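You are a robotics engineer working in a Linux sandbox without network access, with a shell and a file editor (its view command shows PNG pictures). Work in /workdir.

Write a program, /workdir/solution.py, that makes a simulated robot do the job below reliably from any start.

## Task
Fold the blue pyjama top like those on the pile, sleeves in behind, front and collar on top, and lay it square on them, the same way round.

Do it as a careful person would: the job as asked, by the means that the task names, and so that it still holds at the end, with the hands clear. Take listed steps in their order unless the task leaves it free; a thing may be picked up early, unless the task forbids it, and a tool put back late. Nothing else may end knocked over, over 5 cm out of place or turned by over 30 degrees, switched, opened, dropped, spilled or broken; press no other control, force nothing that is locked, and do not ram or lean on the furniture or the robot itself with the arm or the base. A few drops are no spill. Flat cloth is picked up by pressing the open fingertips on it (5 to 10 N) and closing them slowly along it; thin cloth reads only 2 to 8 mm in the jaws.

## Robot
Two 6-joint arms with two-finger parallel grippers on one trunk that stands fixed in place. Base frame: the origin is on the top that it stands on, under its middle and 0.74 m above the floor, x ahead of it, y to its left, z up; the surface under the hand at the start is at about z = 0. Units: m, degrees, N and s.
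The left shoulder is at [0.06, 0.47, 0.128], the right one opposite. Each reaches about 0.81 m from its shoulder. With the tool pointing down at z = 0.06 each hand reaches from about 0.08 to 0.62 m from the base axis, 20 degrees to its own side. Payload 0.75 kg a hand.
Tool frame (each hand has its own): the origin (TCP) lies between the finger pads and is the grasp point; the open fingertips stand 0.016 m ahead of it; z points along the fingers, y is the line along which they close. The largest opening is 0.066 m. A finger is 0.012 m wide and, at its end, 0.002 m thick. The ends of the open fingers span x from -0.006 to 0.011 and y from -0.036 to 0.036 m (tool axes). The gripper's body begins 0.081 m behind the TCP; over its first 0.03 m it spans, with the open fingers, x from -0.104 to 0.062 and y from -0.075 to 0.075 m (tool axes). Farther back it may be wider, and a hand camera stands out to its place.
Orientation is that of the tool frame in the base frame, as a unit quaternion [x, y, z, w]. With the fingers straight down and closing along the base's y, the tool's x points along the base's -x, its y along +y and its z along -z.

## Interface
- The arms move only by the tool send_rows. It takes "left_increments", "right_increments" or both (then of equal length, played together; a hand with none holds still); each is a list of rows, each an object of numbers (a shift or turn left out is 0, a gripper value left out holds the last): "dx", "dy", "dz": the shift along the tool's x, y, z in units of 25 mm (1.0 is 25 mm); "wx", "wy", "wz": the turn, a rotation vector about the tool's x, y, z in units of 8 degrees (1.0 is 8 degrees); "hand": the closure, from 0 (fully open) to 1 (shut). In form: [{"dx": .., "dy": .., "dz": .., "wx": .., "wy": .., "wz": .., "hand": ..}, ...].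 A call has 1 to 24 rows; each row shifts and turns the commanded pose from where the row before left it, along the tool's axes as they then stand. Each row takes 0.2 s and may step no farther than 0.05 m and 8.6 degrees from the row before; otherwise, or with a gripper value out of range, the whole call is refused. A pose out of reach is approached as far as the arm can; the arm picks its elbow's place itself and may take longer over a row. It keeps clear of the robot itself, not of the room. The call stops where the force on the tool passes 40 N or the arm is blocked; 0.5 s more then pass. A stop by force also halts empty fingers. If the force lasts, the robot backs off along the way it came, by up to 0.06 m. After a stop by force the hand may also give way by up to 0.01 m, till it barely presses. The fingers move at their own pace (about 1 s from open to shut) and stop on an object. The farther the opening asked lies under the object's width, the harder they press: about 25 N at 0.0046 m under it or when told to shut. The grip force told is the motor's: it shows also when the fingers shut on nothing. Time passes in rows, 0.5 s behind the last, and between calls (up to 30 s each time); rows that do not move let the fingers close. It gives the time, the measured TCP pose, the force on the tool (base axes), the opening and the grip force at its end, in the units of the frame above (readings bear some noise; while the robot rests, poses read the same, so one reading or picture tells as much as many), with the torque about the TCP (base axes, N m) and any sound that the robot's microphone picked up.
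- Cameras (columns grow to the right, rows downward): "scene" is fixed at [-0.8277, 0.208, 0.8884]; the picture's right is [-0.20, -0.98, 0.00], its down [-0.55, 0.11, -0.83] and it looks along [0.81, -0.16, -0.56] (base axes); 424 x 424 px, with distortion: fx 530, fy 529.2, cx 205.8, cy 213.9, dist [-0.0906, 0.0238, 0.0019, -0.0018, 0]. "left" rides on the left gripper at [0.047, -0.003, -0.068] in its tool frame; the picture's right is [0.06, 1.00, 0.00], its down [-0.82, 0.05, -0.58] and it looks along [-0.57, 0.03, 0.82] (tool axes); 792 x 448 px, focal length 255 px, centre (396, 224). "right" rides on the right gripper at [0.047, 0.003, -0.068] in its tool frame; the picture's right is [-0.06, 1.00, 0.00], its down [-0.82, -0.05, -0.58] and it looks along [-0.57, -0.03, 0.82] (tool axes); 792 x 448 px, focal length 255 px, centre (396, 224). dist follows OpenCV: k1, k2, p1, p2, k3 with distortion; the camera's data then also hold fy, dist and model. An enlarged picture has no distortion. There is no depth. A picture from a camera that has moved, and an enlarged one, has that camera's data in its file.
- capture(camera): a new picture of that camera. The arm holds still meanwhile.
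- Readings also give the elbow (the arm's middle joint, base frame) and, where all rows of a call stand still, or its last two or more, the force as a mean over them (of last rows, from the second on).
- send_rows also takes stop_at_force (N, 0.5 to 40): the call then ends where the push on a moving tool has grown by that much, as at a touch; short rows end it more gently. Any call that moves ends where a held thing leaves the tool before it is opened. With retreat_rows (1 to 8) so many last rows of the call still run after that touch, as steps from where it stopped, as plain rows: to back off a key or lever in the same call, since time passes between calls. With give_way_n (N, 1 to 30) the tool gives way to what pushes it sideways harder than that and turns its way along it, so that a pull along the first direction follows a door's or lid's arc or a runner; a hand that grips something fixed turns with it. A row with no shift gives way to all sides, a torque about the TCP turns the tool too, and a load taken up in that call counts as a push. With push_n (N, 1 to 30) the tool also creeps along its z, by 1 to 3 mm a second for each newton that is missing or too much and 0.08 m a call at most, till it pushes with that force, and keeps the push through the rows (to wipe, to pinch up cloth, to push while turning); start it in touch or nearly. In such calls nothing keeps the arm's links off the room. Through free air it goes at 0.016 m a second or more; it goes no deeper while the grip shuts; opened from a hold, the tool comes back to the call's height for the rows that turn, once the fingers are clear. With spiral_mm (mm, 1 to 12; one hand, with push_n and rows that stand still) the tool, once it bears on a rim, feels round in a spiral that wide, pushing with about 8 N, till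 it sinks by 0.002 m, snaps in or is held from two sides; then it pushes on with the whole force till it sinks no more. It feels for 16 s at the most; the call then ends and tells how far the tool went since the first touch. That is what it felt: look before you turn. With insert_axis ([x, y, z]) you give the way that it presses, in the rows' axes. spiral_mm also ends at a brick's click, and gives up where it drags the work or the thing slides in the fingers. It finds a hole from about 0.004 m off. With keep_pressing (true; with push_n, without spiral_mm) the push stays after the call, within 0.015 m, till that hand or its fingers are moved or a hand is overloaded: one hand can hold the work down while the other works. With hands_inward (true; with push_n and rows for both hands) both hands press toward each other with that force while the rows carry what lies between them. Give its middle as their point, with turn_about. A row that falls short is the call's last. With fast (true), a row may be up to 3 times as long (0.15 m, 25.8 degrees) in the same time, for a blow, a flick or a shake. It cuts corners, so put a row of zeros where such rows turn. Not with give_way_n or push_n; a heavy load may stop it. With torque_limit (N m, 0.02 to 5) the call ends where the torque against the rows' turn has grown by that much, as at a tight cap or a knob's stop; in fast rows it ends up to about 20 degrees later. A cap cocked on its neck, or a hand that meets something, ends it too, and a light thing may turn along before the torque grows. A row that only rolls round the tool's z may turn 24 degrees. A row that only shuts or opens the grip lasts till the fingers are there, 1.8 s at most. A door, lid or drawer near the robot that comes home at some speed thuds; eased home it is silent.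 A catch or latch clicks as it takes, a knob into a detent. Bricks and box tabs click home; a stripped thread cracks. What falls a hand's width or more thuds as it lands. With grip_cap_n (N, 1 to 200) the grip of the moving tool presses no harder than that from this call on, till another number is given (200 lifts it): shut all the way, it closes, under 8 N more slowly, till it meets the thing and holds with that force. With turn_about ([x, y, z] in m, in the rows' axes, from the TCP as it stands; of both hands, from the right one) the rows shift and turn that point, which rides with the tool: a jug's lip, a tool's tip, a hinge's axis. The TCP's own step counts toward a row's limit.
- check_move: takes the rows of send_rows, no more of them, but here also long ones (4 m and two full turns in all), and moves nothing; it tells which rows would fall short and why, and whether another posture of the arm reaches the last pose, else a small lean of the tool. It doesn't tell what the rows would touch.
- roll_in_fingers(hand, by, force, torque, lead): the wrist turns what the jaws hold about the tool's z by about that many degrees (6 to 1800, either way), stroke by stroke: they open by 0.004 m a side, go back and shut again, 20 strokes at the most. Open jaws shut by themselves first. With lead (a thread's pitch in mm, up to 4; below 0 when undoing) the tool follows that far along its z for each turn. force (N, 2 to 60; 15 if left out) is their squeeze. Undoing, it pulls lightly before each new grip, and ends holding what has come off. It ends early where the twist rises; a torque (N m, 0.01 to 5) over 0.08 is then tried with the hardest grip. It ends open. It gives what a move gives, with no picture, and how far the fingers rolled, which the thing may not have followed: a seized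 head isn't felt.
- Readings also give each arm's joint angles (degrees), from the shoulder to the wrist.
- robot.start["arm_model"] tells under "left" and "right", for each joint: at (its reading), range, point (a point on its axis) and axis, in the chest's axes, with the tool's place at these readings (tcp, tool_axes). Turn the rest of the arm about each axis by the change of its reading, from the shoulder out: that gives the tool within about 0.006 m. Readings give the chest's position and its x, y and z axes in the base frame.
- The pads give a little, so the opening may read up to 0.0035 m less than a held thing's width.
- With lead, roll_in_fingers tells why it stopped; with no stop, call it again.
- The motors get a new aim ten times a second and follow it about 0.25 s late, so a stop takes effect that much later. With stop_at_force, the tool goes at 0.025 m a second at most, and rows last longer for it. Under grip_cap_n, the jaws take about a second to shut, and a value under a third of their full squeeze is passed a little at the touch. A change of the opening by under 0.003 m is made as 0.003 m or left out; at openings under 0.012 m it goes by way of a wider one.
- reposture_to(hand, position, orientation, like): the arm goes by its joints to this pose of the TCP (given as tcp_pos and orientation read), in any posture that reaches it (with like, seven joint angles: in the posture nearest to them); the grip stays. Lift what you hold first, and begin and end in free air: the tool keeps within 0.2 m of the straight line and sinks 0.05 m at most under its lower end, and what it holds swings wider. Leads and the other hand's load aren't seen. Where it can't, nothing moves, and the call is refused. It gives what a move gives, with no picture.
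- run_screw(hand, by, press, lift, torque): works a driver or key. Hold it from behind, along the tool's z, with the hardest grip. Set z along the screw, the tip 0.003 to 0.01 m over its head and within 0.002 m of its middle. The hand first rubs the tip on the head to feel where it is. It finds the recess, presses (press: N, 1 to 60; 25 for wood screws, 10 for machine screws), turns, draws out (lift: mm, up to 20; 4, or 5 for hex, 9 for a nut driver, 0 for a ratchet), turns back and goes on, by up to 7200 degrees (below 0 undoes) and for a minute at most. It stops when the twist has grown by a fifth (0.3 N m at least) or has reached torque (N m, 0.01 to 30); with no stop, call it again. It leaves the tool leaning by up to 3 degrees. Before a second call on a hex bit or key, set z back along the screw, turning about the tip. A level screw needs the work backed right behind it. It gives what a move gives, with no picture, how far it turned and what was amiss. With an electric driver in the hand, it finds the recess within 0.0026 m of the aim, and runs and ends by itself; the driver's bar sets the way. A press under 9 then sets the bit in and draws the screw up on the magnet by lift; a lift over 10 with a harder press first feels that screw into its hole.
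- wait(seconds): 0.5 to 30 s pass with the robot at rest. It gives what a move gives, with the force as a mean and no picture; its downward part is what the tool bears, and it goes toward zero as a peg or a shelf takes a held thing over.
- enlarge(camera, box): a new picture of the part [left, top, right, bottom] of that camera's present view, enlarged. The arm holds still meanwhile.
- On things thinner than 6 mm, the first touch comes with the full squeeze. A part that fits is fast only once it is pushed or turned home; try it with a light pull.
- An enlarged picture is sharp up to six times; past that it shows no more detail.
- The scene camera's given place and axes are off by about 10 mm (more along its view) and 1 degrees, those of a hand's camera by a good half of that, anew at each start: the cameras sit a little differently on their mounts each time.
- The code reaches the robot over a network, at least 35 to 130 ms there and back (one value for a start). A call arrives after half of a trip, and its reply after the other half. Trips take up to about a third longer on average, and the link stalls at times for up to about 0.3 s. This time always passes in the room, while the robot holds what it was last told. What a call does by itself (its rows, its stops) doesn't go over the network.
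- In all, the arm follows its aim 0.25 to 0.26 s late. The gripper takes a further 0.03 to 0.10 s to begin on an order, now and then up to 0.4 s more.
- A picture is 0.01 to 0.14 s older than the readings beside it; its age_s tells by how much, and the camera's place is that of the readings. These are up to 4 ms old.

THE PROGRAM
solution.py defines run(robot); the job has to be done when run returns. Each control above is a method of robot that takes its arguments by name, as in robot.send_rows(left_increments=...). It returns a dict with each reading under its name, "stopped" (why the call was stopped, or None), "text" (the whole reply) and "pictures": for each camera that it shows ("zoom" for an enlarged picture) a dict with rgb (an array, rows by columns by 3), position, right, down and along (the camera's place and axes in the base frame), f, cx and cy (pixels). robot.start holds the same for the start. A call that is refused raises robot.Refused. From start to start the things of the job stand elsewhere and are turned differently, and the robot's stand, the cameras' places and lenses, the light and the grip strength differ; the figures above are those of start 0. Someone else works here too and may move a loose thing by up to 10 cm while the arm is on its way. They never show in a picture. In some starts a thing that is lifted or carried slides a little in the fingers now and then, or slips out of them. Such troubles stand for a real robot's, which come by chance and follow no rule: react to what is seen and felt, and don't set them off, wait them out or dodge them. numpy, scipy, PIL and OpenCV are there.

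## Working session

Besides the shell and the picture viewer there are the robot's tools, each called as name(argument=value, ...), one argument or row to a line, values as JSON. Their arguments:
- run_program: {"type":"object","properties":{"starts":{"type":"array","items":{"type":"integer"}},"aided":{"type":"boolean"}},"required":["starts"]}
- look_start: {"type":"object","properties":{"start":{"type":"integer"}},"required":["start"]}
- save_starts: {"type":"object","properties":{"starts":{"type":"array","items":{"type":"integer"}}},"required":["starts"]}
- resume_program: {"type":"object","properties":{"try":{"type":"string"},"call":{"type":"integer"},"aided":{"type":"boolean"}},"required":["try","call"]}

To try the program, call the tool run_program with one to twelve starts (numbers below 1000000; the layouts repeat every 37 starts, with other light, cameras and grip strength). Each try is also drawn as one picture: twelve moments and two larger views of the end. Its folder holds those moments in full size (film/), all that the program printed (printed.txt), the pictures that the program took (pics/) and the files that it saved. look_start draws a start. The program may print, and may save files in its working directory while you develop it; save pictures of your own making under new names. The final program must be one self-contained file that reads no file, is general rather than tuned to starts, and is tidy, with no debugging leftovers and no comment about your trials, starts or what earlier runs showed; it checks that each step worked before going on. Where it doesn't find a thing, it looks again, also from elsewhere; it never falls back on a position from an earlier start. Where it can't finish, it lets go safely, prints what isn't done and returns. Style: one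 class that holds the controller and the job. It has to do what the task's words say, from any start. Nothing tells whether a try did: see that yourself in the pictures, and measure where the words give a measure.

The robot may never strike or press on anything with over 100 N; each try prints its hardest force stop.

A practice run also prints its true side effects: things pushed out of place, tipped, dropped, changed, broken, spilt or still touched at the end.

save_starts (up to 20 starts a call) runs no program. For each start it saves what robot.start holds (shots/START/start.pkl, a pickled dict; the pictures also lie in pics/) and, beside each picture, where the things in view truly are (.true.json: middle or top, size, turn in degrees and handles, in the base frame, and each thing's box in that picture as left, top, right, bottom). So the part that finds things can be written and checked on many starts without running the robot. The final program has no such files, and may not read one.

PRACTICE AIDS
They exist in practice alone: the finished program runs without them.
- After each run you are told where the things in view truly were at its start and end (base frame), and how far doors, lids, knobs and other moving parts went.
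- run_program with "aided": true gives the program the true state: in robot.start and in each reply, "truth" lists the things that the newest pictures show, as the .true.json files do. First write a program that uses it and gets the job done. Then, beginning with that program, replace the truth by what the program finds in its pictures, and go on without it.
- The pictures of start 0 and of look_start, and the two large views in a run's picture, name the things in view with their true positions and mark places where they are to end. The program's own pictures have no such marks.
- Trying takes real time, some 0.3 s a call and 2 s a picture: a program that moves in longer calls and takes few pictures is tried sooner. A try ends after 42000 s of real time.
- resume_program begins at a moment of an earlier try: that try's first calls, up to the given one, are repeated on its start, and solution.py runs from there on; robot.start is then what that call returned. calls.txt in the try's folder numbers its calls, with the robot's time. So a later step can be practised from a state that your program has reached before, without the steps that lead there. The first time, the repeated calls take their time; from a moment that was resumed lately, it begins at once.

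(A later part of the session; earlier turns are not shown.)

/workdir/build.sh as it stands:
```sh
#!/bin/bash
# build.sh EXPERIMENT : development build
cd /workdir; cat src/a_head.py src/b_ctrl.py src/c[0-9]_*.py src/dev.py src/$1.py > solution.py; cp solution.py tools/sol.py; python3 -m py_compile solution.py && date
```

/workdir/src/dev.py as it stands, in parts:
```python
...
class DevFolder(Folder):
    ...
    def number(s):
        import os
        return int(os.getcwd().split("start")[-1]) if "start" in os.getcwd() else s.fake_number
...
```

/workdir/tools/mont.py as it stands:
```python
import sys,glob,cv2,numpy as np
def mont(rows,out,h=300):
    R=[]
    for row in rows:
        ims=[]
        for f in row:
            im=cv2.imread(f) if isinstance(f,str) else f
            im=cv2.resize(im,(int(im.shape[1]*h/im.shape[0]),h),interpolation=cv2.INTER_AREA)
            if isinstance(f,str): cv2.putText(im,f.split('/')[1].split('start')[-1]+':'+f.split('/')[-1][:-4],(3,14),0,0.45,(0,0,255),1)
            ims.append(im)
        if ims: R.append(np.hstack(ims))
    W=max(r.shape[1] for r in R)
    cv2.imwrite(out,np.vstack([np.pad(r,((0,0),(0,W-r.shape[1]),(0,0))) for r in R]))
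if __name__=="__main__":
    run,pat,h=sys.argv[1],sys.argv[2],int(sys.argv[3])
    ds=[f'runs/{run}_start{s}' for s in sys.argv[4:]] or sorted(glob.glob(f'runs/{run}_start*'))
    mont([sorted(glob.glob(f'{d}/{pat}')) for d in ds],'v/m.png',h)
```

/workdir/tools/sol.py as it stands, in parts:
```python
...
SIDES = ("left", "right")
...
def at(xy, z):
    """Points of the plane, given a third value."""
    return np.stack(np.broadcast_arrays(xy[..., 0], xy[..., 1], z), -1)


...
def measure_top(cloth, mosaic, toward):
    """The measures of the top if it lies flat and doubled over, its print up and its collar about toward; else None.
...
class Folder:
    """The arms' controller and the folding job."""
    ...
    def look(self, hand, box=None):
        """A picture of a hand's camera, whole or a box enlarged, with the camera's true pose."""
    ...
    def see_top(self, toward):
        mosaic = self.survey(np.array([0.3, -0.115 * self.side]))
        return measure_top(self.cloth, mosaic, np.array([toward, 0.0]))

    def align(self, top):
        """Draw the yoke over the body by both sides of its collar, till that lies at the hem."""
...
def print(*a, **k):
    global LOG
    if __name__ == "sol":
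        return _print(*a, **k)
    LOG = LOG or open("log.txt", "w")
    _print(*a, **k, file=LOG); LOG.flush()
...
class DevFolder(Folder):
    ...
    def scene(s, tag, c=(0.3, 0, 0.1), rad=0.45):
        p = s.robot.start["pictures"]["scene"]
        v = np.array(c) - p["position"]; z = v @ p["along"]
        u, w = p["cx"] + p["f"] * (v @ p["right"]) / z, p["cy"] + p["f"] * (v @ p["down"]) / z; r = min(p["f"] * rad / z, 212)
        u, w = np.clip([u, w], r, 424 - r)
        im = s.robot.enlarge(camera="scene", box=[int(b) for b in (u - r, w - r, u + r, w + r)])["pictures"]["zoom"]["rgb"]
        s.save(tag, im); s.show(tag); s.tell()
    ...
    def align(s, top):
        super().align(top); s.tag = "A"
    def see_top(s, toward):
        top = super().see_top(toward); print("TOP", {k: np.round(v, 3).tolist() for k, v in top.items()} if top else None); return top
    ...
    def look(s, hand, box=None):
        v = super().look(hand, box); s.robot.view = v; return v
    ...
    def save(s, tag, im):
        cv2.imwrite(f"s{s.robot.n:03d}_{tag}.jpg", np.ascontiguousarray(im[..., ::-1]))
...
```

View /workdir/v/a.png

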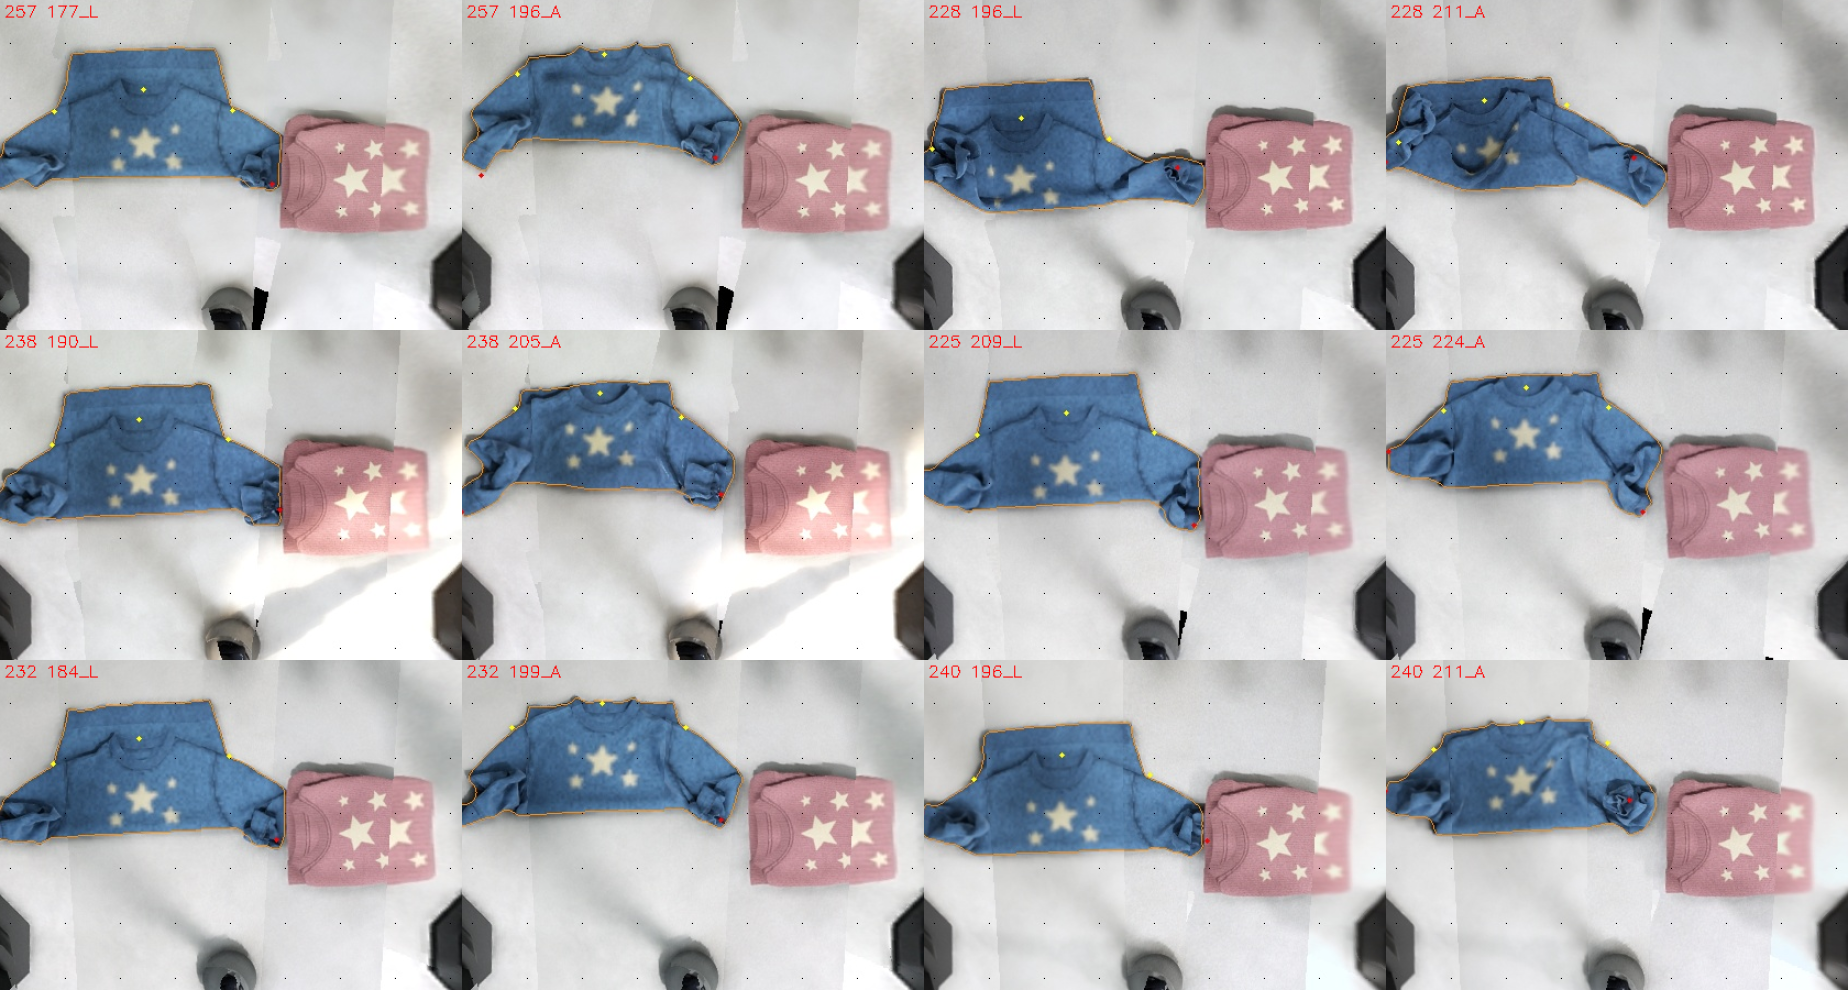

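```bash
cd /workdir && grep -B12 -m1 "^TOP" runs/028_start228/log.txt | cut -c1-280; ls runs/028_start257/k*; sed -n 175,200p runs/028_start257/calls.txt | cut -c1-150; python3 tools/pk.py 028 'heap#1' 400 a 228 257 238 225
cat > src/e22.py <<'E'
def experiment(f):
    f.tag = "A"; toward = -f.side
    top = measure_top(f.cloth, f.mosaic, np.array([toward, 0.0])); print(top)
    move = Folder.move
    def stepwise(s, *goals, **k):
        if len(goals) >= 3:
            for i, g in enumerate(goals):
                move(s, g, **k); s.scene(f"a{i}", at(top["origin"] + [0.12, 0], 0.03), 0.2)
                if i == 0:
                    for h in SIDES: s.save("h" + h, s.look(h)["rgb"])
            return True
        return move(s, *goals, **k)
    DevFolder.move = stepwise
    f.align(top); f.scene("a9", at(top["origin"] + [0.12, 0], 0.03), 0.2); f.see_top(toward)
E
./build.sh e22
```

```text
SLID True goal [ 0.273 -0.205  0.   ] seen [ 0.268 -0.204  1.564] true [ 0.272 -0.208  2.   ]
[cal] #165 t=159.7 wall=210 | l [0.328 0.482 0.435] e[-1.  7. -1.] F[4.5, 1.2, 5.0] g66.0 | r [ 0.33  -0.523  0.361] e[ 0. -2.  1.] F[-0.4, 0.8, -1.3] g66.0
misses [0.07 0.08 0.09 0.02 0.11 0.1  0.06 0.07 0.04 0.04 0.02 0.03 0.03 0.02] pile [ 0.27  -0.206  2.612] true [ 0.272 -0.208  2.   ] home [  0.232  -0.251 -57.348] [13, 14]
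[heap] #173 t=169.0 wall=220 | l [0.199 0.519 0.339] e[-2. -1. -2.] F[4.1, 1.1, 4.5] g66.0 | r [ 0.204 -0.119  0.456] e[ 1.  1. -1.] F[3.2, 6.5, 8.7] g66.0
      truth [[0.187, 0.326, 0.004], [0.256, 0.128, 0.002], [0.185, 0.214, 0.001], [0.167, 0.222, 0.001]] [0.264, 0.218, 0.002] 0.102 [[0.099, 0.22, 0.032], [0.245, 0.12, 0.035], [0.282, 0.219, 0.01], [0.131, 0.338, 0.011]]
   #177 send_rows ['push_n']: stopped in row 6 (left hand): the held thing left the tool; the commanded pose is now the measured one
      press #177 66 {'left': 33.1, 'right': 31.1}
[pinch True] #178 t=182.7 wall=490 | l [0.126 0.319 0.016] e[-0. -0.  0.] F[-0.3, 1.2, -0.8] g4.6 | r [0.256 0.137 0.019] e[-1.  1. -0.] F[2.5, 7.5, 1.7] g5.0
[stretch True] #184 t=190.6 wall=780 | l [0.32  0.459 0.418] e[-0. -3. -2.] F[1.4, -5.2, 0.6] g4.7 | r [ 0.319 -0.235  0.422] e[-1. -3.  2.] F[3.7, 9.8, 5.9] g4.4
      truth [[0.317, 0.485, 0.368], [0.324, -0.236, 0.403], [0.343, 0.081, 0.303], [0.362, 0.404, 0.339]] [0.341, 0.244, 0.273] 0.462 [[0.31, 0.492, 0.372], [0.321, -0.237, 0.409], [0.343, -0.23, 0.397], [0.377, 0.496, 0.437]]
[L] #196 t=205.3 wall=1010 | l [0.306 0.437 0.337] e[ 3.  2. -3.] F[5.0, -0.8, 4.5] g65.6 | r [ 0.301 -0.09   0.362] e[-1. -5.  3.] F[-5.2, -7.6, -7.9] g65.5
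      truth [[0.271, 0.434, 0.004], [0.274, -0.042, 0.036], [0.326, 0.082, 0.007], [0.308, 0.403, 0.006]] [0.364, 0.243, 0.006] 0.076 [[0.259, 0.433, 0.003], [0.206, -0.076, 0.009], [0.282, -0.103, 0.007], [0.421, 0.379, 0.006]]
TOP {'origin': [0.198, 0.242], 'axes': [[0.999, -0.033], [0.033, 0.999]], 'length': 0.23, 'star': 0.053}
runs/028_start257/k071_55.5.pkl
runs/028_start257/k154_149.5.pkl
runs/028_start257/k177_185.0.pkl
runs/028_start257/k196_210.5.pkl
runs/028_start257/k204_216.2.pkl
runs/028_start257/k226_251.4.pkl
runs/028_start257/k234_257.4.pkl
runs/028_start257/k256_296.4.pkl
runs/028_start257/k264_302.7.pkl
runs/028_start257/k282_329.8.pkl
175 185.0 s wait
176 185.1 s capture
177 185.3 s capture
178 188.1 s send_rows
179 189.3 s send_rows
180 190.0 s send_rows
181 192.8 s send_rows
182 194.0 s send_rows
183 194.7 s send_rows
184 195.5 s send_rows
185 198.9 s send_rows
186 200.9 s send_rows
187 202.6 s send_rows
188 203.8 s send_rows
189 206.6 s send_rows
190 207.7 s wait
191 207.7 s capture
192 207.9 s capture
193 209.4 s send_rows
194 210.5 s wait
195 210.6 s capture
196 210.7 s capture
197 212.3 s send_rows
198 213.4 s wait
199 213.4 s capture
200 213.6 s capture
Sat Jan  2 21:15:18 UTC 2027
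```

View /workdir/v/a.png

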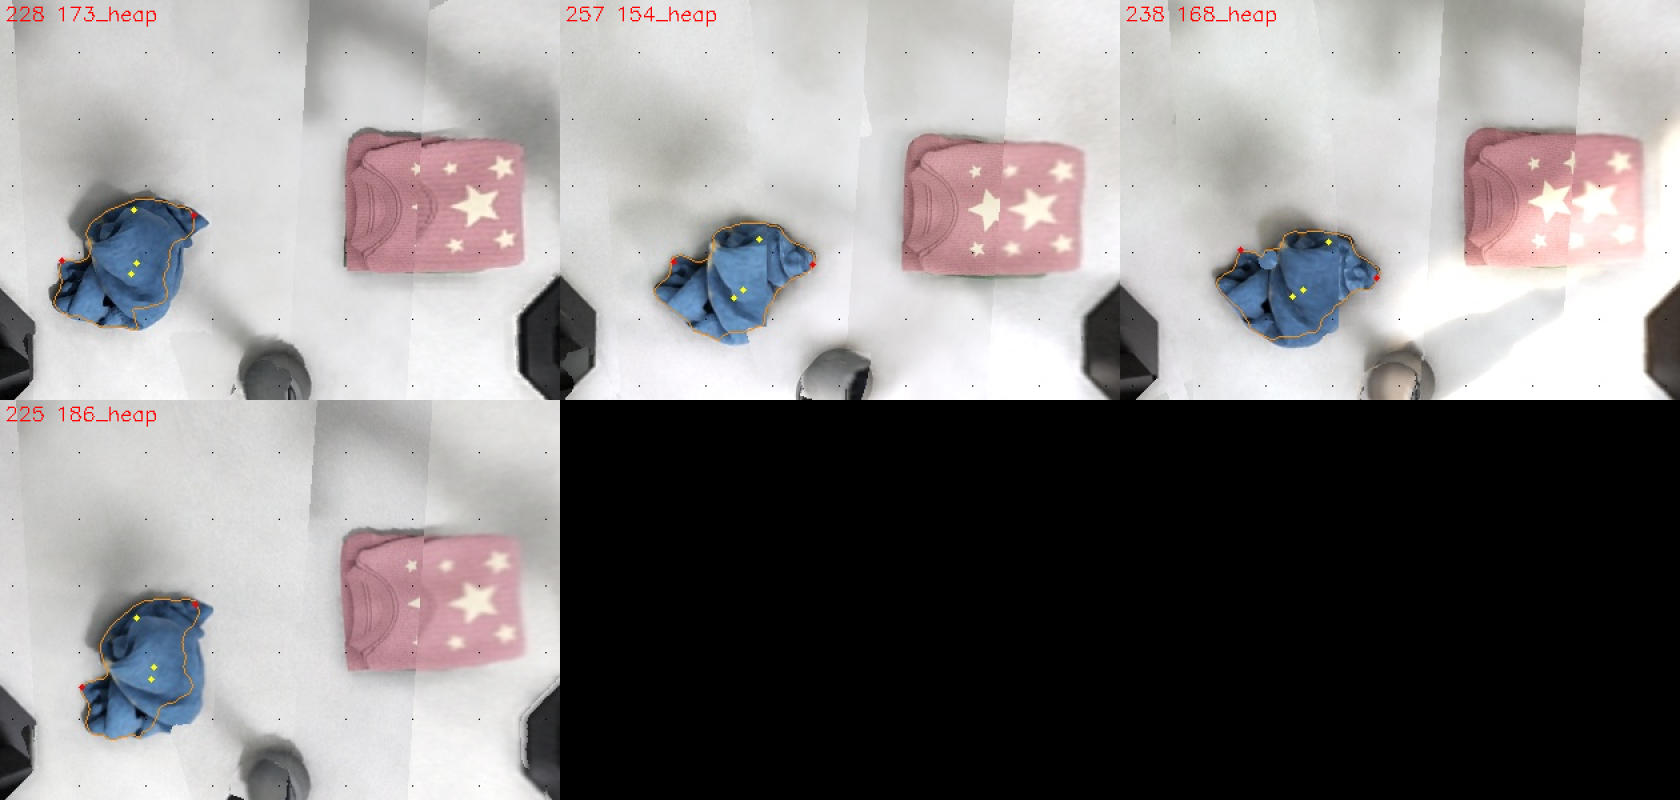

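resume_program(
  try="028_start257",
  call=177,
  aided=true,
)

```text
start 257: the program crashed; ended at 185 s after 0 calls; force stops 0; side effects: pyjama pile was pushed out of place; picture: runs/029_start257/film.png
truly, at the start (base frame, m): blue pyjama top middle [0.154, 0.159, 0.028], its own corners (two of the hem, then the upper outer ends) [[0.186, 0.249, 0.004], [0.182, 0.04, 0.002], [0.144, 0.145, 0.001], [0.131, 0.158, 0.001]], the middle of its top edge [0.22, 0.121, 0.002], 16% lying open; dial middle [0.548, -0.54, 0.048], turned to 0.0 degrees (shut 0.0, open 355.0); kitchen timer middle [0.548, -0.54, 0.017], turned -105.0 degrees; folded pink pyjama top middle [0.249, -0.135, 0.039], turned -64.0 degrees; folded green pyjama top middle [0.241, -0.116, 0.013], turned -67.0 degrees
truly, at the end (base frame, m): blue pyjama top middle [0.315, 0.16, 0.009], its own corners (two of the hem, then the upper outer ends) [[0.227, 0.427, 0.007], [0.245, -0.076, 0.045], [0.378, -0.004, 0.001], [0.375, 0.32, 0.004]], the middle of its top edge [0.416, 0.158, 0.006], 53% lying open; folded pink pyjama top middle [0.265, -0.199, 0.039], turned 1.0 degrees; folded green pyjama top middle [0.251, -0.203, 0.013], turned -2.0 degrees
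truly, parts that move: dial turns from 0 (shut) to 355 (open) degrees: 0 at the start, 0 to 0 on the way, 0 at the end
Traceback (most recent call last):
  File "solution.py", line 1405, in run
    f = DevFolder(robot)
  File "solution.py", line 1322, in __init__
    f = sorted(glob.glob(f"/workdir/runs/*_start{s.number()}/k*_{robot.start['t']:.1f}.pkl"))[-1]; print("resumed", f)
        ~~~~~~~~~~~~~~~~~~~~~~~~~~~~~~~~~~~~~~~~~~~~~~~~~~~~~~~~~~~~~~~~~~~~~~~~~~~~~~~~~~~~~^^^^
IndexError: list index out of range
```

```bash
cd /workdir && python3 - <<'E'
s=open('src/dev.py').read()
a='''f = sorted(glob.glob(f"/workdir/runs/*_start{s.number()}/k*_{robot.start['t']:.1f}.pkl"))[-1]; print("resumed", f)'''
b='''f = sorted(f for f in glob.glob(f"/workdir/runs/{globals().get('FROM', '*')}_start{s.number()}/k*.pkl") if -0.1 < robot.start["t"] - float(f.split("_")[-1][:-4]) < 1.2)[-1]; print("resumed", f)'''
assert a in s; open('src/dev.py','w').write(s.replace(a,b))
E
sed -i '1i FROM = "028"' src/e22.py; ./build.sh e22
```

```text
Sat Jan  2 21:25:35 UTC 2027
```

resume_program(
  try="028_start257",
  call=177,
  aided=true,
)

```text
start 257: the program ran to its end; ended at 199 s after 5 calls; force stops 0; side effects: pyjama pile was pushed out of place; pyjama is still touched; picture: runs/030_start257/film.png
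truly, at the start (base frame, m): blue pyjama top middle [0.154, 0.159, 0.028], its own corners (two of the hem, then the upper outer ends) [[0.186, 0.249, 0.004], [0.182, 0.04, 0.002], [0.144, 0.145, 0.001], [0.131, 0.158, 0.001]], the middle of its top edge [0.22, 0.121, 0.002], 16% lying open; dial middle [0.548, -0.54, 0.048], turned to 0.0 degrees (shut 0.0, open 355.0); kitchen timer middle [0.548, -0.54, 0.017], turned -105.0 degrees; folded pink pyjama top middle [0.249, -0.135, 0.039], turned -64.0 degrees; folded green pyjama top middle [0.241, -0.116, 0.013], turned -67.0 degrees
truly, at the end (base frame, m): blue pyjama top middle [0.322, 0.161, 0.012], its own corners (two of the hem, then the upper outer ends) [[0.228, 0.418, 0.008], [0.249, -0.07, 0.045], [0.38, 0.0, 0.018], [0.385, 0.316, 0.025]], the middle of its top edge [0.411, 0.154, 0.037], 51% lying open; folded pink pyjama top middle [0.265, -0.199, 0.039], turned 1.0 degrees; folded green pyjama top middle [0.251, -0.203, 0.013], turned -2.0 degrees
truly, parts that move: dial turns from 0 (shut) to 355 (open) degrees: 0 at the start, 0 to 0 on the way, 0 at the end
ve(s, g, **k); s.scene(f"a{i}", at(top["origin"] + [0.12, 0], 0.03), 0.2)
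                     ~~~~~~~^^^^^^^^^^^^^^^^^^^^^^^^^^^^^^^^^^^^^^^^^^^^^^^^^^^
  File "solution.py", line 1334, in scene
    p = s.robot.start["pictures"]["scene"]
        ~~~~~~~~~~~~~~~~~~~~~~~~~^^^^^^^^^
KeyError: 'scene'
```

```bash
cd /workdir && ls && wc -l src/*.py && cat build.sh final.sh && cat src/a_head.py
```

```text
__pycache__
build.sh
final.sh
old
pics
runs
shots
solution.py
src
src_017
src_022
src_024
src_025
src_027
start0
tools
v
   418 src/a_head.py
   510 src/b_ctrl.py
   114 src/c1_push.py
   107 src/c2_spread.py
   137 src/c3_fold.py
   170 src/dev.py
    27 src/e10.py
     8 src/e11.py
    26 src/e12.py
    27 src/e13.py
    12 src/e14.py
    26 src/e15.py
    15 src/e16.py
    12 src/e17.py
    17 src/e18.py
    20 src/e19.py
    11 src/e20.py
    12 src/e21.py
    15 src/e22.py
    22 src/e4.py
    27 src/e5.py
    90 src/e6.py
   112 src/e7.py
    69 src/e8.py
    31 src/e9.py
     4 src/z_run.py
  2039 total
#!/bin/bash
# build.sh EXPERIMENT : development build
cd /workdir; cat src/a_head.py src/b_ctrl.py src/c[0-9]_*.py src/dev.py src/$1.py > solution.py; cp solution.py tools/sol.py; python3 -m py_compile solution.py && date
#!/bin/bash
# final.sh : the build without development aids
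cd /workdir; cat src/a_head.py src/b_ctrl.py src/c[0-9]_*.py src/z_run.py > solution.py; python3 -m py_compile solution.py && date
"""Fold the blue pyjama top and lay it on the pile."""
import itertools

import cv2
import numpy as np
from scipy import ndimage
from scipy.optimize import least_squares
from scipy.spatial.transform import Rotation
from scipy.stats import theilslopes

SIDES = ("left", "right")
SIGN = {"left": 1, "right": -1}
OTHER = {"left": "right", "right": "left"}
UP = np.array([0.0, 0.0, 1.0])

# The arm: shoulder, links, joint limits, and the fingers in the tool frame.
SHOULDER = {hand: np.array([0.06, 0.47 * SIGN[hand], 0.128]) for hand in SIDES}
UPPER_ARM, FOREARM, HAND = np.array([0.06, 0.0, 0.3]), 0.3, 0.2
JOINT_MIN = np.array([-165.0, -96.0, 28.0, -115.0, 12.0, -162.0])
JOINT_MAX = np.array([165.0, 64.0, 168.0, 115.0, 117.0, 162.0])
FLANGE_TO_TOOL = np.array([[0.0, 0.0, 1.0], [0.0, 1.0, 0.0], [-1.0, 0.0, 0.0]])
FINGER_TIPS = np.array([[0.0063, -0.0347, 0.02], [0.0063, 0.0347, 0.02]])
TIP = 0.016

# By how many degrees friction makes each joint trail its command.
FRICTION = np.array([0.2, 0.7, 0.58, 0.1, 0.3, 0.1])

# The hand as balls (x, y, z in the tool frame, radius), and what stands round it (radius, height).
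HAND_BALLS = np.array(
    [[x, side * y, z, radius] for side in (1, -1) for x, y, z, radius in (
        (0.004, 0.039, -0.002, 0.008), (-0.003, 0.049, -0.046, 0.011), (-0.007, 0.07, -0.088, 0.012),
        (-0.098, 0.015, -0.113, 0.014), (0.0, 0.04, -0.105, 0.018))]
    + [[0.053, 0, -0.086, 0.009], [0, 0, -0.03, 0.01], [-0.055, 0, -0.12, 0.015], [0, 0, -0.159, 0.041],
       [0, 0, -0.203, 0.028]])
BALL_RADII = np.r_[HAND_BALLS[:, 3], np.full(6, 0.04)]
ARM_BASE, POST_FOOT = (0.117, 0.096), (0.055, 0.072)
WORK_DEPTH = 0.56

# The pile: half its side and its height. Pushed this far off its middle, it slides along these curves (1/m).
HALF, HALF_SEEN, PILE_TOP = 0.1, 0.092, 0.05
PUSH_OFFSETS, PUSH_CURVES = np.array([-0.054, -0.04, 0.0, 0.04, 0.054]), np.array([-6.5, -3.5, 0.0, 3.5, 6.5])
PUSH_LEVEL = 0.01
PUSH_STYLES = [(hand, style) for style in ((30, 0), (30, 180), (18, 0), (18, 180)) for hand in SIDES]

# The print on a folded top: x across it, y toward the collar, z above the table.
STARS = np.array([[-0.0094, -0.0209, 0.0492], [0.0398, -0.0552, 0.0513], [-0.0565, -0.0582, 0.0493],
                  [-0.0616, -0.0008, 0.0421], [0.0437, 0.0009, 0.0421]])

# The blue top: half its span when it is held out by the cuffs, and how far its collar lies beyond the big star.
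HALF_SPAN, COLLAR = 0.347, 0.12

# Where it is pinched (beyond the big star, off its middle line): beside the collar, and on the fold along its side.
NECK_PINCH, SIDE_PINCH, FOLD_MARGIN = (0.077, 0.088), (0.075, 0.1), 0.018

# What the jaws read with any cloth in them, and with all layers of the doubled top.
HELD, ALL_LAYERS = 0.0012, 0.0028
NECK_OPENINGS, NECK_FORCE, LINE_OPENINGS = (0.032, 0.035, 0.037), 4.0, (0.045, 0.052, 0.06)

# The way on which the top is laid out from its cuffs: distance from its hem, and height.
SPREAD_WAY = [(-0.02, 0.36), (0.0, 0.31), (0.11, 0.18), (0.235, 0.09)]

# The way on which it is lifted by its side: the shares of its way and of its turn to the pile, its offset and its height.
RISE = [(0, 0, 0.1, 0.08), (0.05, 0, 0.1, 0.2), (0.25, 0.25, 0.08, 0.28), (0.45, 0.5, 0.05, 0.36), (0.62, 0.8, 0.02, 0.44)]

# The way on which it is laid on the pile in pleats: across the pile, toward its collar, above its top, and how much
# higher and farther across than the collar's end the folded end is held.
HANG = [(-0.008, 0.1, 0.49, 0.0, 0.0), (0.007, 0.06, 0.535, 0.0, 0.0)]
PLEATS = [[(0.017, 0.06, 0.5, 0.0, 0.0), (0.072, 0.06, 0.41, 0.0, 0.0)],
          [(0.01, 0.045, 0.32, 0.005, -0.005), (-0.05, 0.032, 0.27, 0.01, -0.01), (-0.142, 0.012, 0.207, 0.01, -0.016)],
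          [(-0.108, 0.01, 0.195, 0.01, -0.013), (-0.03, 0.006, 0.168, 0.007, -0.005)],
          [(0.037, 0.004, 0.11, 0.003, 0.002), (0.068, 0.003, 0.06, 0.0, 0.004), (0.075, 0.003, 0.042, 0.0, 0.004)]]
SIDE_LEAN, SWEEP = 35, 0.015

# Hands that reach out lean away from the robot, so what hangs from them comes down farther out by this much.
DRIFT = np.array([0.0055, 0.0])

# How far cloth may peek out on each side of the folded top before it is tucked in; how deep, and at what lean.
PEEKS, TUCK_DEPTH, TUCK_LEAN = np.array([0.016, 0.018, 0.016, 0.008]), 0.015, 50

# Successive strokes on one side: how far beside the peak each is made, and at what height.
STROKES = [(0.0, 0.058), (-0.012, 0.059), (0.012, 0.058), (0.0, 0.063), (-0.006, 0.057)]

# The map of the table: its columns run along x and its rows along y.
CELL, MAP_CORNER, MAP_SHAPE = 0.002, np.array([-0.2, -0.7]), (700, 450)
MAP = np.stack(np.meshgrid(np.arange(MAP_SHAPE[1]), np.arange(MAP_SHAPE[0])), -1) * CELL + MAP_CORNER

# Spread of the joints' zero errors (degrees) and of the camera's seat (mm, degrees).
ERROR_SPREAD = np.array([1.5, 1.0, 1.2, 2.5, 2.5, 2.5, 4.0, 4.0, 4.0, 0.6, 0.6, 0.6])


def closure_for(opening):
    return 1 - opening / 0.066


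def unit(v):
    v = np.asarray(v, float)
    return v / np.linalg.norm(v)


def angle_of(x, y):
    return np.degrees(np.arctan2(y, x))


def heading(v):
    return angle_of(v[..., 0], v[..., 1])


def direction(angle):
    return np.stack([np.cos(np.radians(angle)), np.sin(np.radians(angle))], -1)


def wrap(angle):
    return (angle + 180.0) % 360.0 - 180.0


def at(xy, z):
    """Points of the plane, given a third value."""
    return np.stack(np.broadcast_arrays(xy[..., 0], xy[..., 1], z), -1)


def rot(axis, angle):
    """Rotation by so many degrees about axis 0, 1 or 2."""
    c, s = np.cos(np.radians(angle)), np.sin(np.radians(angle))
    i, j = (axis + 1) % 3, (axis + 2) % 3
    m = np.zeros(np.shape(angle) + (3, 3))
    m[..., axis, axis], m[..., i, i], m[..., i, j], m[..., j, i], m[..., j, j] = 1.0, c, -s, s, c
    return m


def tool(yaw, lean=0.0, roll=0.0):
    """Fingers down, leaning toward the heading yaw and closing across it, then rolled."""
    return rot(2, yaw) @ rot(1, 180.0 - lean) @ rot(2, -roll)


def touching(xy, axes, z=0.0):
    """The pose at which the fingertips stand on the level z at xy."""
    drop = -TIP * axes[..., 2, 2] + np.maximum(0.006 * axes[..., 2, 0], -0.011 * axes[..., 2, 0])
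    return at(xy - TIP * axes[..., :2, 2], z + drop), axes


def forward(hand, q):
    """TCP position and tool axes for six joint angles."""
    s = -SIGN[hand]
    upper = rot(2, s * q[..., 0]) @ rot(1, q[..., 1])
    fore = upper @ rot(1, q[..., 2] - 90.0)
    flange = fore @ rot(0, s * q[..., 3]) @ rot(1, q[..., 4]) @ rot(0, s * q[..., 5])
    return SHOULDER[hand] + upper @ UPPER_ARM + FOREARM * fore[..., 0] + HAND * flange[..., 0], flange @ FLANGE_TO_TOOL


def inverse(hand, p, axes):
    """Elbow-up joint angles for TCP poses; not a number beyond the arm's length."""
    s, upper = -SIGN[hand], np.linalg.norm(UPPER_ARM)
    wrist = p - HAND * axes[..., 2] - SHOULDER[hand]
    out, span = np.hypot(wrist[..., 0], wrist[..., 1]), np.linalg.norm(wrist, axis=-1)
    span = np.where((span > 0.06) & (span < upper + FOREARM), span, np.nan)
    rise = np.arctan2(wrist[..., 2], out) + np.arccos((upper ** 2 + span ** 2 - FOREARM ** 2) / (2 * upper * span))
    shoulder = 90.0 - np.degrees(rise + np.arctan2(UPPER_ARM[0], UPPER_ARM[2]))
    dip = -angle_of(out - upper * np.cos(rise), wrist[..., 2] - upper * np.sin(rise))
    m = np.swapaxes(rot(2, heading(wrist)) @ rot(1, dip), -1, -2) @ axes @ FLANGE_TO_TOOL.T
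    return np.stack([s * heading(wrist), shoulder, dip - shoulder + 90.0, s * angle_of(-m[..., 2, 0], m[..., 1, 0]),
                     np.degrees(np.arccos(np.clip(m[..., 0, 0], -1, 1))), s * angle_of(m[..., 0, 2], m[..., 0, 1])], -1)


def arm_balls(hand, p, axes):
    """Centres of the balls that cover hand and forearm, and the upper arm's direction."""
    q = inverse(hand, p, axes)
    upper = rot(2, -SIGN[hand] * q[..., 0]) @ rot(1, q[..., 1])
    wrist, elbow = (p - HAND * axes[..., 2])[..., None, :], (SHOULDER[hand] + upper @ UPPER_ARM)[..., None, :]
    centres = [p[..., None, :] + HAND_BALLS[:, :3] @ np.swapaxes(axes, -1, -2),
               wrist + np.linspace(0, 1, 7)[1:, None] * (elbow - wrist)]
    return np.concatenate(centres, -2), upper[..., 2]


def clearance(hand, p, axes):
    """Room between the arm and its own base, its upper arm and the post."""
    centres, upper = arm_balls(hand, p, axes)

    def from_drum(xy, radius, height):
        return np.maximum(np.linalg.norm(centres[..., :2] - xy, axis=-1) - radius, centres[..., 2] - height)

    offset = centres - SHOULDER[hand]
    along = np.clip((offset * upper[..., None, :]).sum(-1), 0.0, 0.3)[..., None] * upper[..., None, :]
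    own = np.minimum(from_drum(SHOULDER[hand][:2], *ARM_BASE), np.linalg.norm(offset - along, axis=-1) - 0.057)
    own[..., len(HAND_BALLS):] = np.inf
    pole = np.hypot(centres[..., 0] - 0.033 + 0.34 * centres[..., 2], centres[..., 1]) - 0.023
    return (np.minimum(np.minimum(own, pole), from_drum(0.0, *POST_FOOT)) - BALL_RADII).min(-1)


def separation(left, right):
    """Room between the two arms in these poses."""
    a, b = arm_balls("left", *left)[0], arm_balls("right", *right)[0]
    gaps = np.linalg.norm(a[..., :, None, :] - b[..., None, :, :], axis=-1) - BALL_RADII[:, None] - BALL_RADII
    return gaps.min((-1, -2))


def reaches(hand, p, axes, room=0.012):
    """Whether the arm takes these poses with its joints off their limits and with room to spare."""
    q = inverse(hand, p, axes)
    front = (arm_balls(hand, p, axes)[0][..., 0] + BALL_RADII).max(-1)
    return ((q > JOINT_MIN) & (q < JOINT_MAX)).all(-1) & (clearance(hand, p, axes) > room) & (front < WORK_DEPTH)


def pushed(pile, side, curve, length):
    """A pile's pose (x, y, yaw) after a push along an arc, and the pose of the fingertips behind it."""
    turn = np.degrees(curve * length)
    start = pile[..., 2] + 90.0 * side
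    centre = pile[..., :2] + (length * np.sinc(turn / 360))[..., None] * direction(start + turn / 2)
    aside = np.interp(curve, PUSH_CURVES, PUSH_OFFSETS)[..., None]
    tips = centre - HALF * direction(start + turn) + aside * direction(start + turn - 90)
    return at(centre, pile[..., 2] + turn), at(tips, start + turn)


def pushing_pose(tips, style, z=PUSH_LEVEL):
    return touching(tips[..., :2], tool(tips[..., 2], *style), z)


def pose_miss(pile, goal):
    """How far piles are from a pose, with 4 degrees counted as a centimetre."""
    return np.hypot(np.linalg.norm(pile[..., :2] - goal[:2], axis=-1), wrap(pile[..., 2] - goal[2]) / 400)


def project(view, points):
    """Pixels and depths of points of the base frame."""
    v = (np.asarray(points) - view["origin"]) @ view["axes"]
    return view["centre"] + view["f"] * v[..., :2] / np.maximum(v[..., 2:], 1e-3), v[..., 2]


def on_plane(view, pixels, z=0.0):
    """Where the rays of pixels meet the level z."""
    xy = (np.asarray(pixels, float) - view["centre"]) / view["f"]
    rays = np.concatenate([xy, np.ones_like(xy[..., :1])], -1) @ view["axes"].T
    return view["origin"] + rays * (z - view["origin"][2]) / np.minimum(rays[..., 2:], -1e-3)


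def fit_rigid(model, seen):
    """Turn (degrees) and shift that lay model points on seen points, in the plane."""
    a, b = model - model.mean(0), seen - seen.mean(0)
    angle = angle_of((a * b).sum(), (a[:, 0] * b[:, 1] - a[:, 1] * b[:, 0]).sum())
    return angle, seen.mean(0) - rot(2, angle)[:2, :2] @ model.mean(0)


def largest_blob(mask):
    labels, count = ndimage.label(mask, np.ones((3, 3)))
    return labels == 1 + np.argmax(np.bincount(labels.ravel())[1:]) if count else mask


def disc(radius):
    return cv2.getStructuringElement(cv2.MORPH_ELLIPSE, (2 * radius + 1, 2 * radius + 1))


def opened(mask, radius):
    return cv2.morphologyEx(mask.astype(np.uint8), cv2.MORPH_OPEN, disc(radius)) > 0


def closed(mask, radius):
    return cv2.morphologyEx(mask.astype(np.uint8), cv2.MORPH_CLOSE, disc(radius)) > 0


def grown(mask, radius):
    return cv2.dilate(mask.astype(np.uint8), disc(radius)) > 0


def colours(view):
    """The picture's channels, smoothed and scaled so that the table is white."""
    rgb = cv2.GaussianBlur(view["rgb"].astype(np.float32), (0, 0), 0.9) / view["white"]
    return rgb[..., 0], rgb[..., 1], rgb[..., 2]


def solid(mask):
    """A mask of cloth on the map with its specks dropped and its print filled in."""
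    return ndimage.binary_fill_holes(closed(opened(mask, 1), 9))


def pink_mask(channels):
    """The pink cloth, told by its want of green, which is the same in warm and in cold light."""
    r, g, b = (np.log(channel + 0.02) for channel in channels)
    want = (r + b) / 2 - g
    return opened((want > 0.085) & (want < 0.38) & (r > b - 0.03) & (channels[0] > 0.12), 1)


def blue_mask(rgb):
    """The blue cloth in a picture whose colours are scaled so that the table is white."""
    r, g, b = np.moveaxis(cv2.GaussianBlur(rgb, (0, 0), 0.7), -1, 0)
    return (b - r > 0.055 + 0.14 * b) & (g - r > 0.33 * (b - r)) & (b > g)


def green_mask(rgb):
    r, g, b = np.moveaxis(cv2.GaussianBlur(rgb, (0, 0), 0.7), -1, 0)
    return opened((g > 1.15 * r + 0.01) & (g > 1.08 * b + 0.01), 1)


def print_blobs(view, cloth):
    """Middles and areas of the light patches that the cloth's mask encloses."""
    red = colours(view)[0] + colours(view)[1]
    labels, count = ndimage.label(ndimage.binary_fill_holes(cloth) & ~cloth)
    blobs = []
    for index in range(1, count + 1):
        hole = labels == index
        if hole.sum() < 6:
            continue
        near = grown(hole, 2)
        ground, light = np.median(red[grown(hole, 4) & ~near]), np.percentile(red[hole], 90)
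        if light > 1.15 * ground and np.percentile(red[near], 3) > 0.6 * ground:
            weight = np.clip(((red - ground) / (light - ground) - 0.2) / 0.6, 0, 1) * near
            blobs.append((*ndimage.center_of_mass(weight)[::-1], weight.sum()))
    return np.array(sorted(blobs, key=lambda blob: -blob[2])[:8]).reshape(-1, 3)


def match_stars(view, cloth, z):
    """Which stars of the print show at which pixels, or None."""
    blobs = print_blobs(view, cloth)
    if len(blobs) < 4:
        return None
    seen, model, best = on_plane(view, blobs[:, :2], z)[:, :2], STARS[:, :2], None
    for big, other, star in itertools.product(range(2), range(len(seen)), range(1, 5)):
        if other == big:
            continue
        got = complex(*(seen[other] - seen[big])) / complex(*(model[star] - model[0]))
        if not 0.7 < abs(got) < 1.4:
            continue
        laid = (model - model[0]) @ np.array([[got.real, got.imag], [-got.imag, got.real]]) + seen[big]
        gaps = np.linalg.norm(laid[:, None] - seen[None], axis=2)
        cost = np.minimum(gaps.min(1), 0.018).sum() + 0.02 * big
        stars = np.flatnonzero(gaps.min(1) < 0.018)
        if len(stars) >= 4 and (best is None or cost < best[0]):
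            best = (cost, stars, blobs[gaps.argmin(1)[stars], :2])
    return best and best[1:]


def finger_tips(brightest):
    """Pixels of the open fingers' upper corners, from each pixel's greatest brightness so far."""
    labels, _ = ndimage.label(opened(brightest[:300] < 0.55, 1))
    tips = []
    for side, column in ((1, 190), (-1, 600)):
        rows, cols = np.nonzero(labels == np.bincount(labels[200:260, column], minlength=2)[1:].argmax() + 1)
        if not len(rows):
            return None
        corner = np.argmax(side * cols - 1.5 * rows)
        tips.append([cols[corner], rows[corner]])
    tips = np.array(tips, float)
    return tips if (np.abs(tips - [[303, 175], [489, 175]]) < 45).all() else None


def to_cell(xy):
    """Column and row in the map of the table."""
    return (np.asarray(xy)[..., :2] - MAP_CORNER) / CELL


def on_map(image, xy):
    """The values of a map at spots of the table."""
    column, row = np.moveaxis(np.rint(to_cell(xy)).astype(int), -1, 0)
    return image[row.clip(0, MAP_SHAPE[0] - 1), column.clip(0, MAP_SHAPE[1] - 1)]


def far_edge(mosaic):
    """The x at which the table ends, or as far as the hands may go."""
    logs = np.log(cv2.GaussianBlur(mosaic, (0, 0), 1.0) + 0.02)
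    logs[ndimage.minimum_filter(mosaic.min(2), 5) < 0.25] = np.nan
    features = np.dstack([logs[..., 0] - logs[..., 2], 0.4 * logs[..., 1]])[np.abs(MAP[:, 0, 1]) < 0.4]
    step = np.linalg.norm(features[:, 6:] - features[:, :-6], axis=2)
    share = ndimage.maximum_filter1d(step > 0.045, 9, axis=1).sum(0) / np.isfinite(step).sum(0).clip(150)
    edges = MAP[0, 3:-3, 0][(share > 0.7) & (MAP[0, 3:-3, 0] > 0.3)]
    return min(edges[0] + 0.008, WORK_DEPTH) if len(edges) else WORK_DEPTH


def fit_square(inside, shown, expected):
    """The pose (x, y, yaw) of a square of the pile's size that best covers a mask of the map."""
    evidence = np.where(shown, np.where(inside, 1, -1), 0).astype(np.float32)
    near = np.linalg.norm(MAP - expected[:2], axis=2) < 0.16
    offsets = np.stack(np.meshgrid(*[np.arange(-80, 81)] * 2), -1) * CELL
    offers = []
    for yaw in expected[2] + np.arange(-44, 45, 2):
        beyond = np.abs(offsets @ rot(2, yaw)[:2, :2]).max(-1) - HALF_SEEN
        score = near * cv2.filter2D(evidence, -1, np.clip(0.5 - beyond / 0.03, 0, 1).astype(np.float32))
        offers.append((score.max() * (CELL / HALF_SEEN / 2) ** 2, *MAP[np.unravel_index(score.argmax(), MAP_SHAPE)], yaw))
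    return np.array(max(offers)[1:]) if max(offers)[0] > 0.45 else None


def farthest_spots(mask):
    """Two spots just inside the ends of a mask's longest chord, the left one first."""
    cells = MAP[mask]
    rim = cv2.convexHull(cells.astype(np.float32))[:, 0]
    spans = np.linalg.norm(rim[:, None] - rim, axis=2)
    ends = rim[list(np.unravel_index(spans.argmax(), spans.shape))]
    return [cells[np.linalg.norm(cells - end, axis=1) < 0.026].mean(0) for end in ends[np.argsort(-ends[:, 1])]]


def extent(cells, axis, where):
    """From where to where along an axis cells lie, on the line at which the other coordinate has a value."""
    on_line = cells[np.abs(cells[:, 1 - axis] - where) < 0.003, axis]
    return (on_line.min(), on_line.max()) if len(on_line) else (0.0, 0.0)


def measure_top(cloth, mosaic, toward):
    """The measures of the top if it lies flat and doubled over, its print up and its collar about toward; else None.

    Its origin is the middle of the fold; from there its axes run to the hem and across.
    """
    star = largest_blob(opened(cloth & ~blue_mask(mosaic) & (mosaic[..., 0] > 0.45), 1))
    if star.sum() * CELL ** 2 < 0.0004:
        return None
    star, across = MAP[star].mean(0), np.linspace(-0.11, 0.11, 23)
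    axes = rot(2, heading(toward))[:2, :2]
    edges = np.array([extent((MAP[cloth] - star) @ axes, 0, v) for v in across])
    slopes, offsets = np.transpose([theilslopes(edge, across)[:2] for edge in edges.T])
    waves = np.percentile(np.abs(edges - offsets - across[:, None] * slopes), 80, axis=0)
    axes = axes @ rot(2, -np.degrees(np.arctan(slopes[0])))[:2, :2]
    top = dict(origin=star + offsets[0] * axes[:, 0], axes=axes, length=offsets[1] - offsets[0], star=-offsets[0])
    flat = waves.max() < 0.012 and abs(slopes[1] - slopes[0]) < 0.2
    return top if flat and 0.18 < top["length"] < 0.27 and 0.04 < top["star"] < 0.11 else None


def side_profile(cells, side):
    """One side of the top on the pile: where along it it reaches out farthest, how far, and where its edge lies."""
    cells = cells @ rot(2, 90 * side)[:2, :2]
    places = np.linspace(-0.1, 0.1, 51)
    reach = np.array([extent(cells, 0, place)[1] for place in places])
    return np.median(places[reach > reach.max() - 0.003]), reach.max(), np.percentile(reach[np.abs(places) < 0.075], 30)
```

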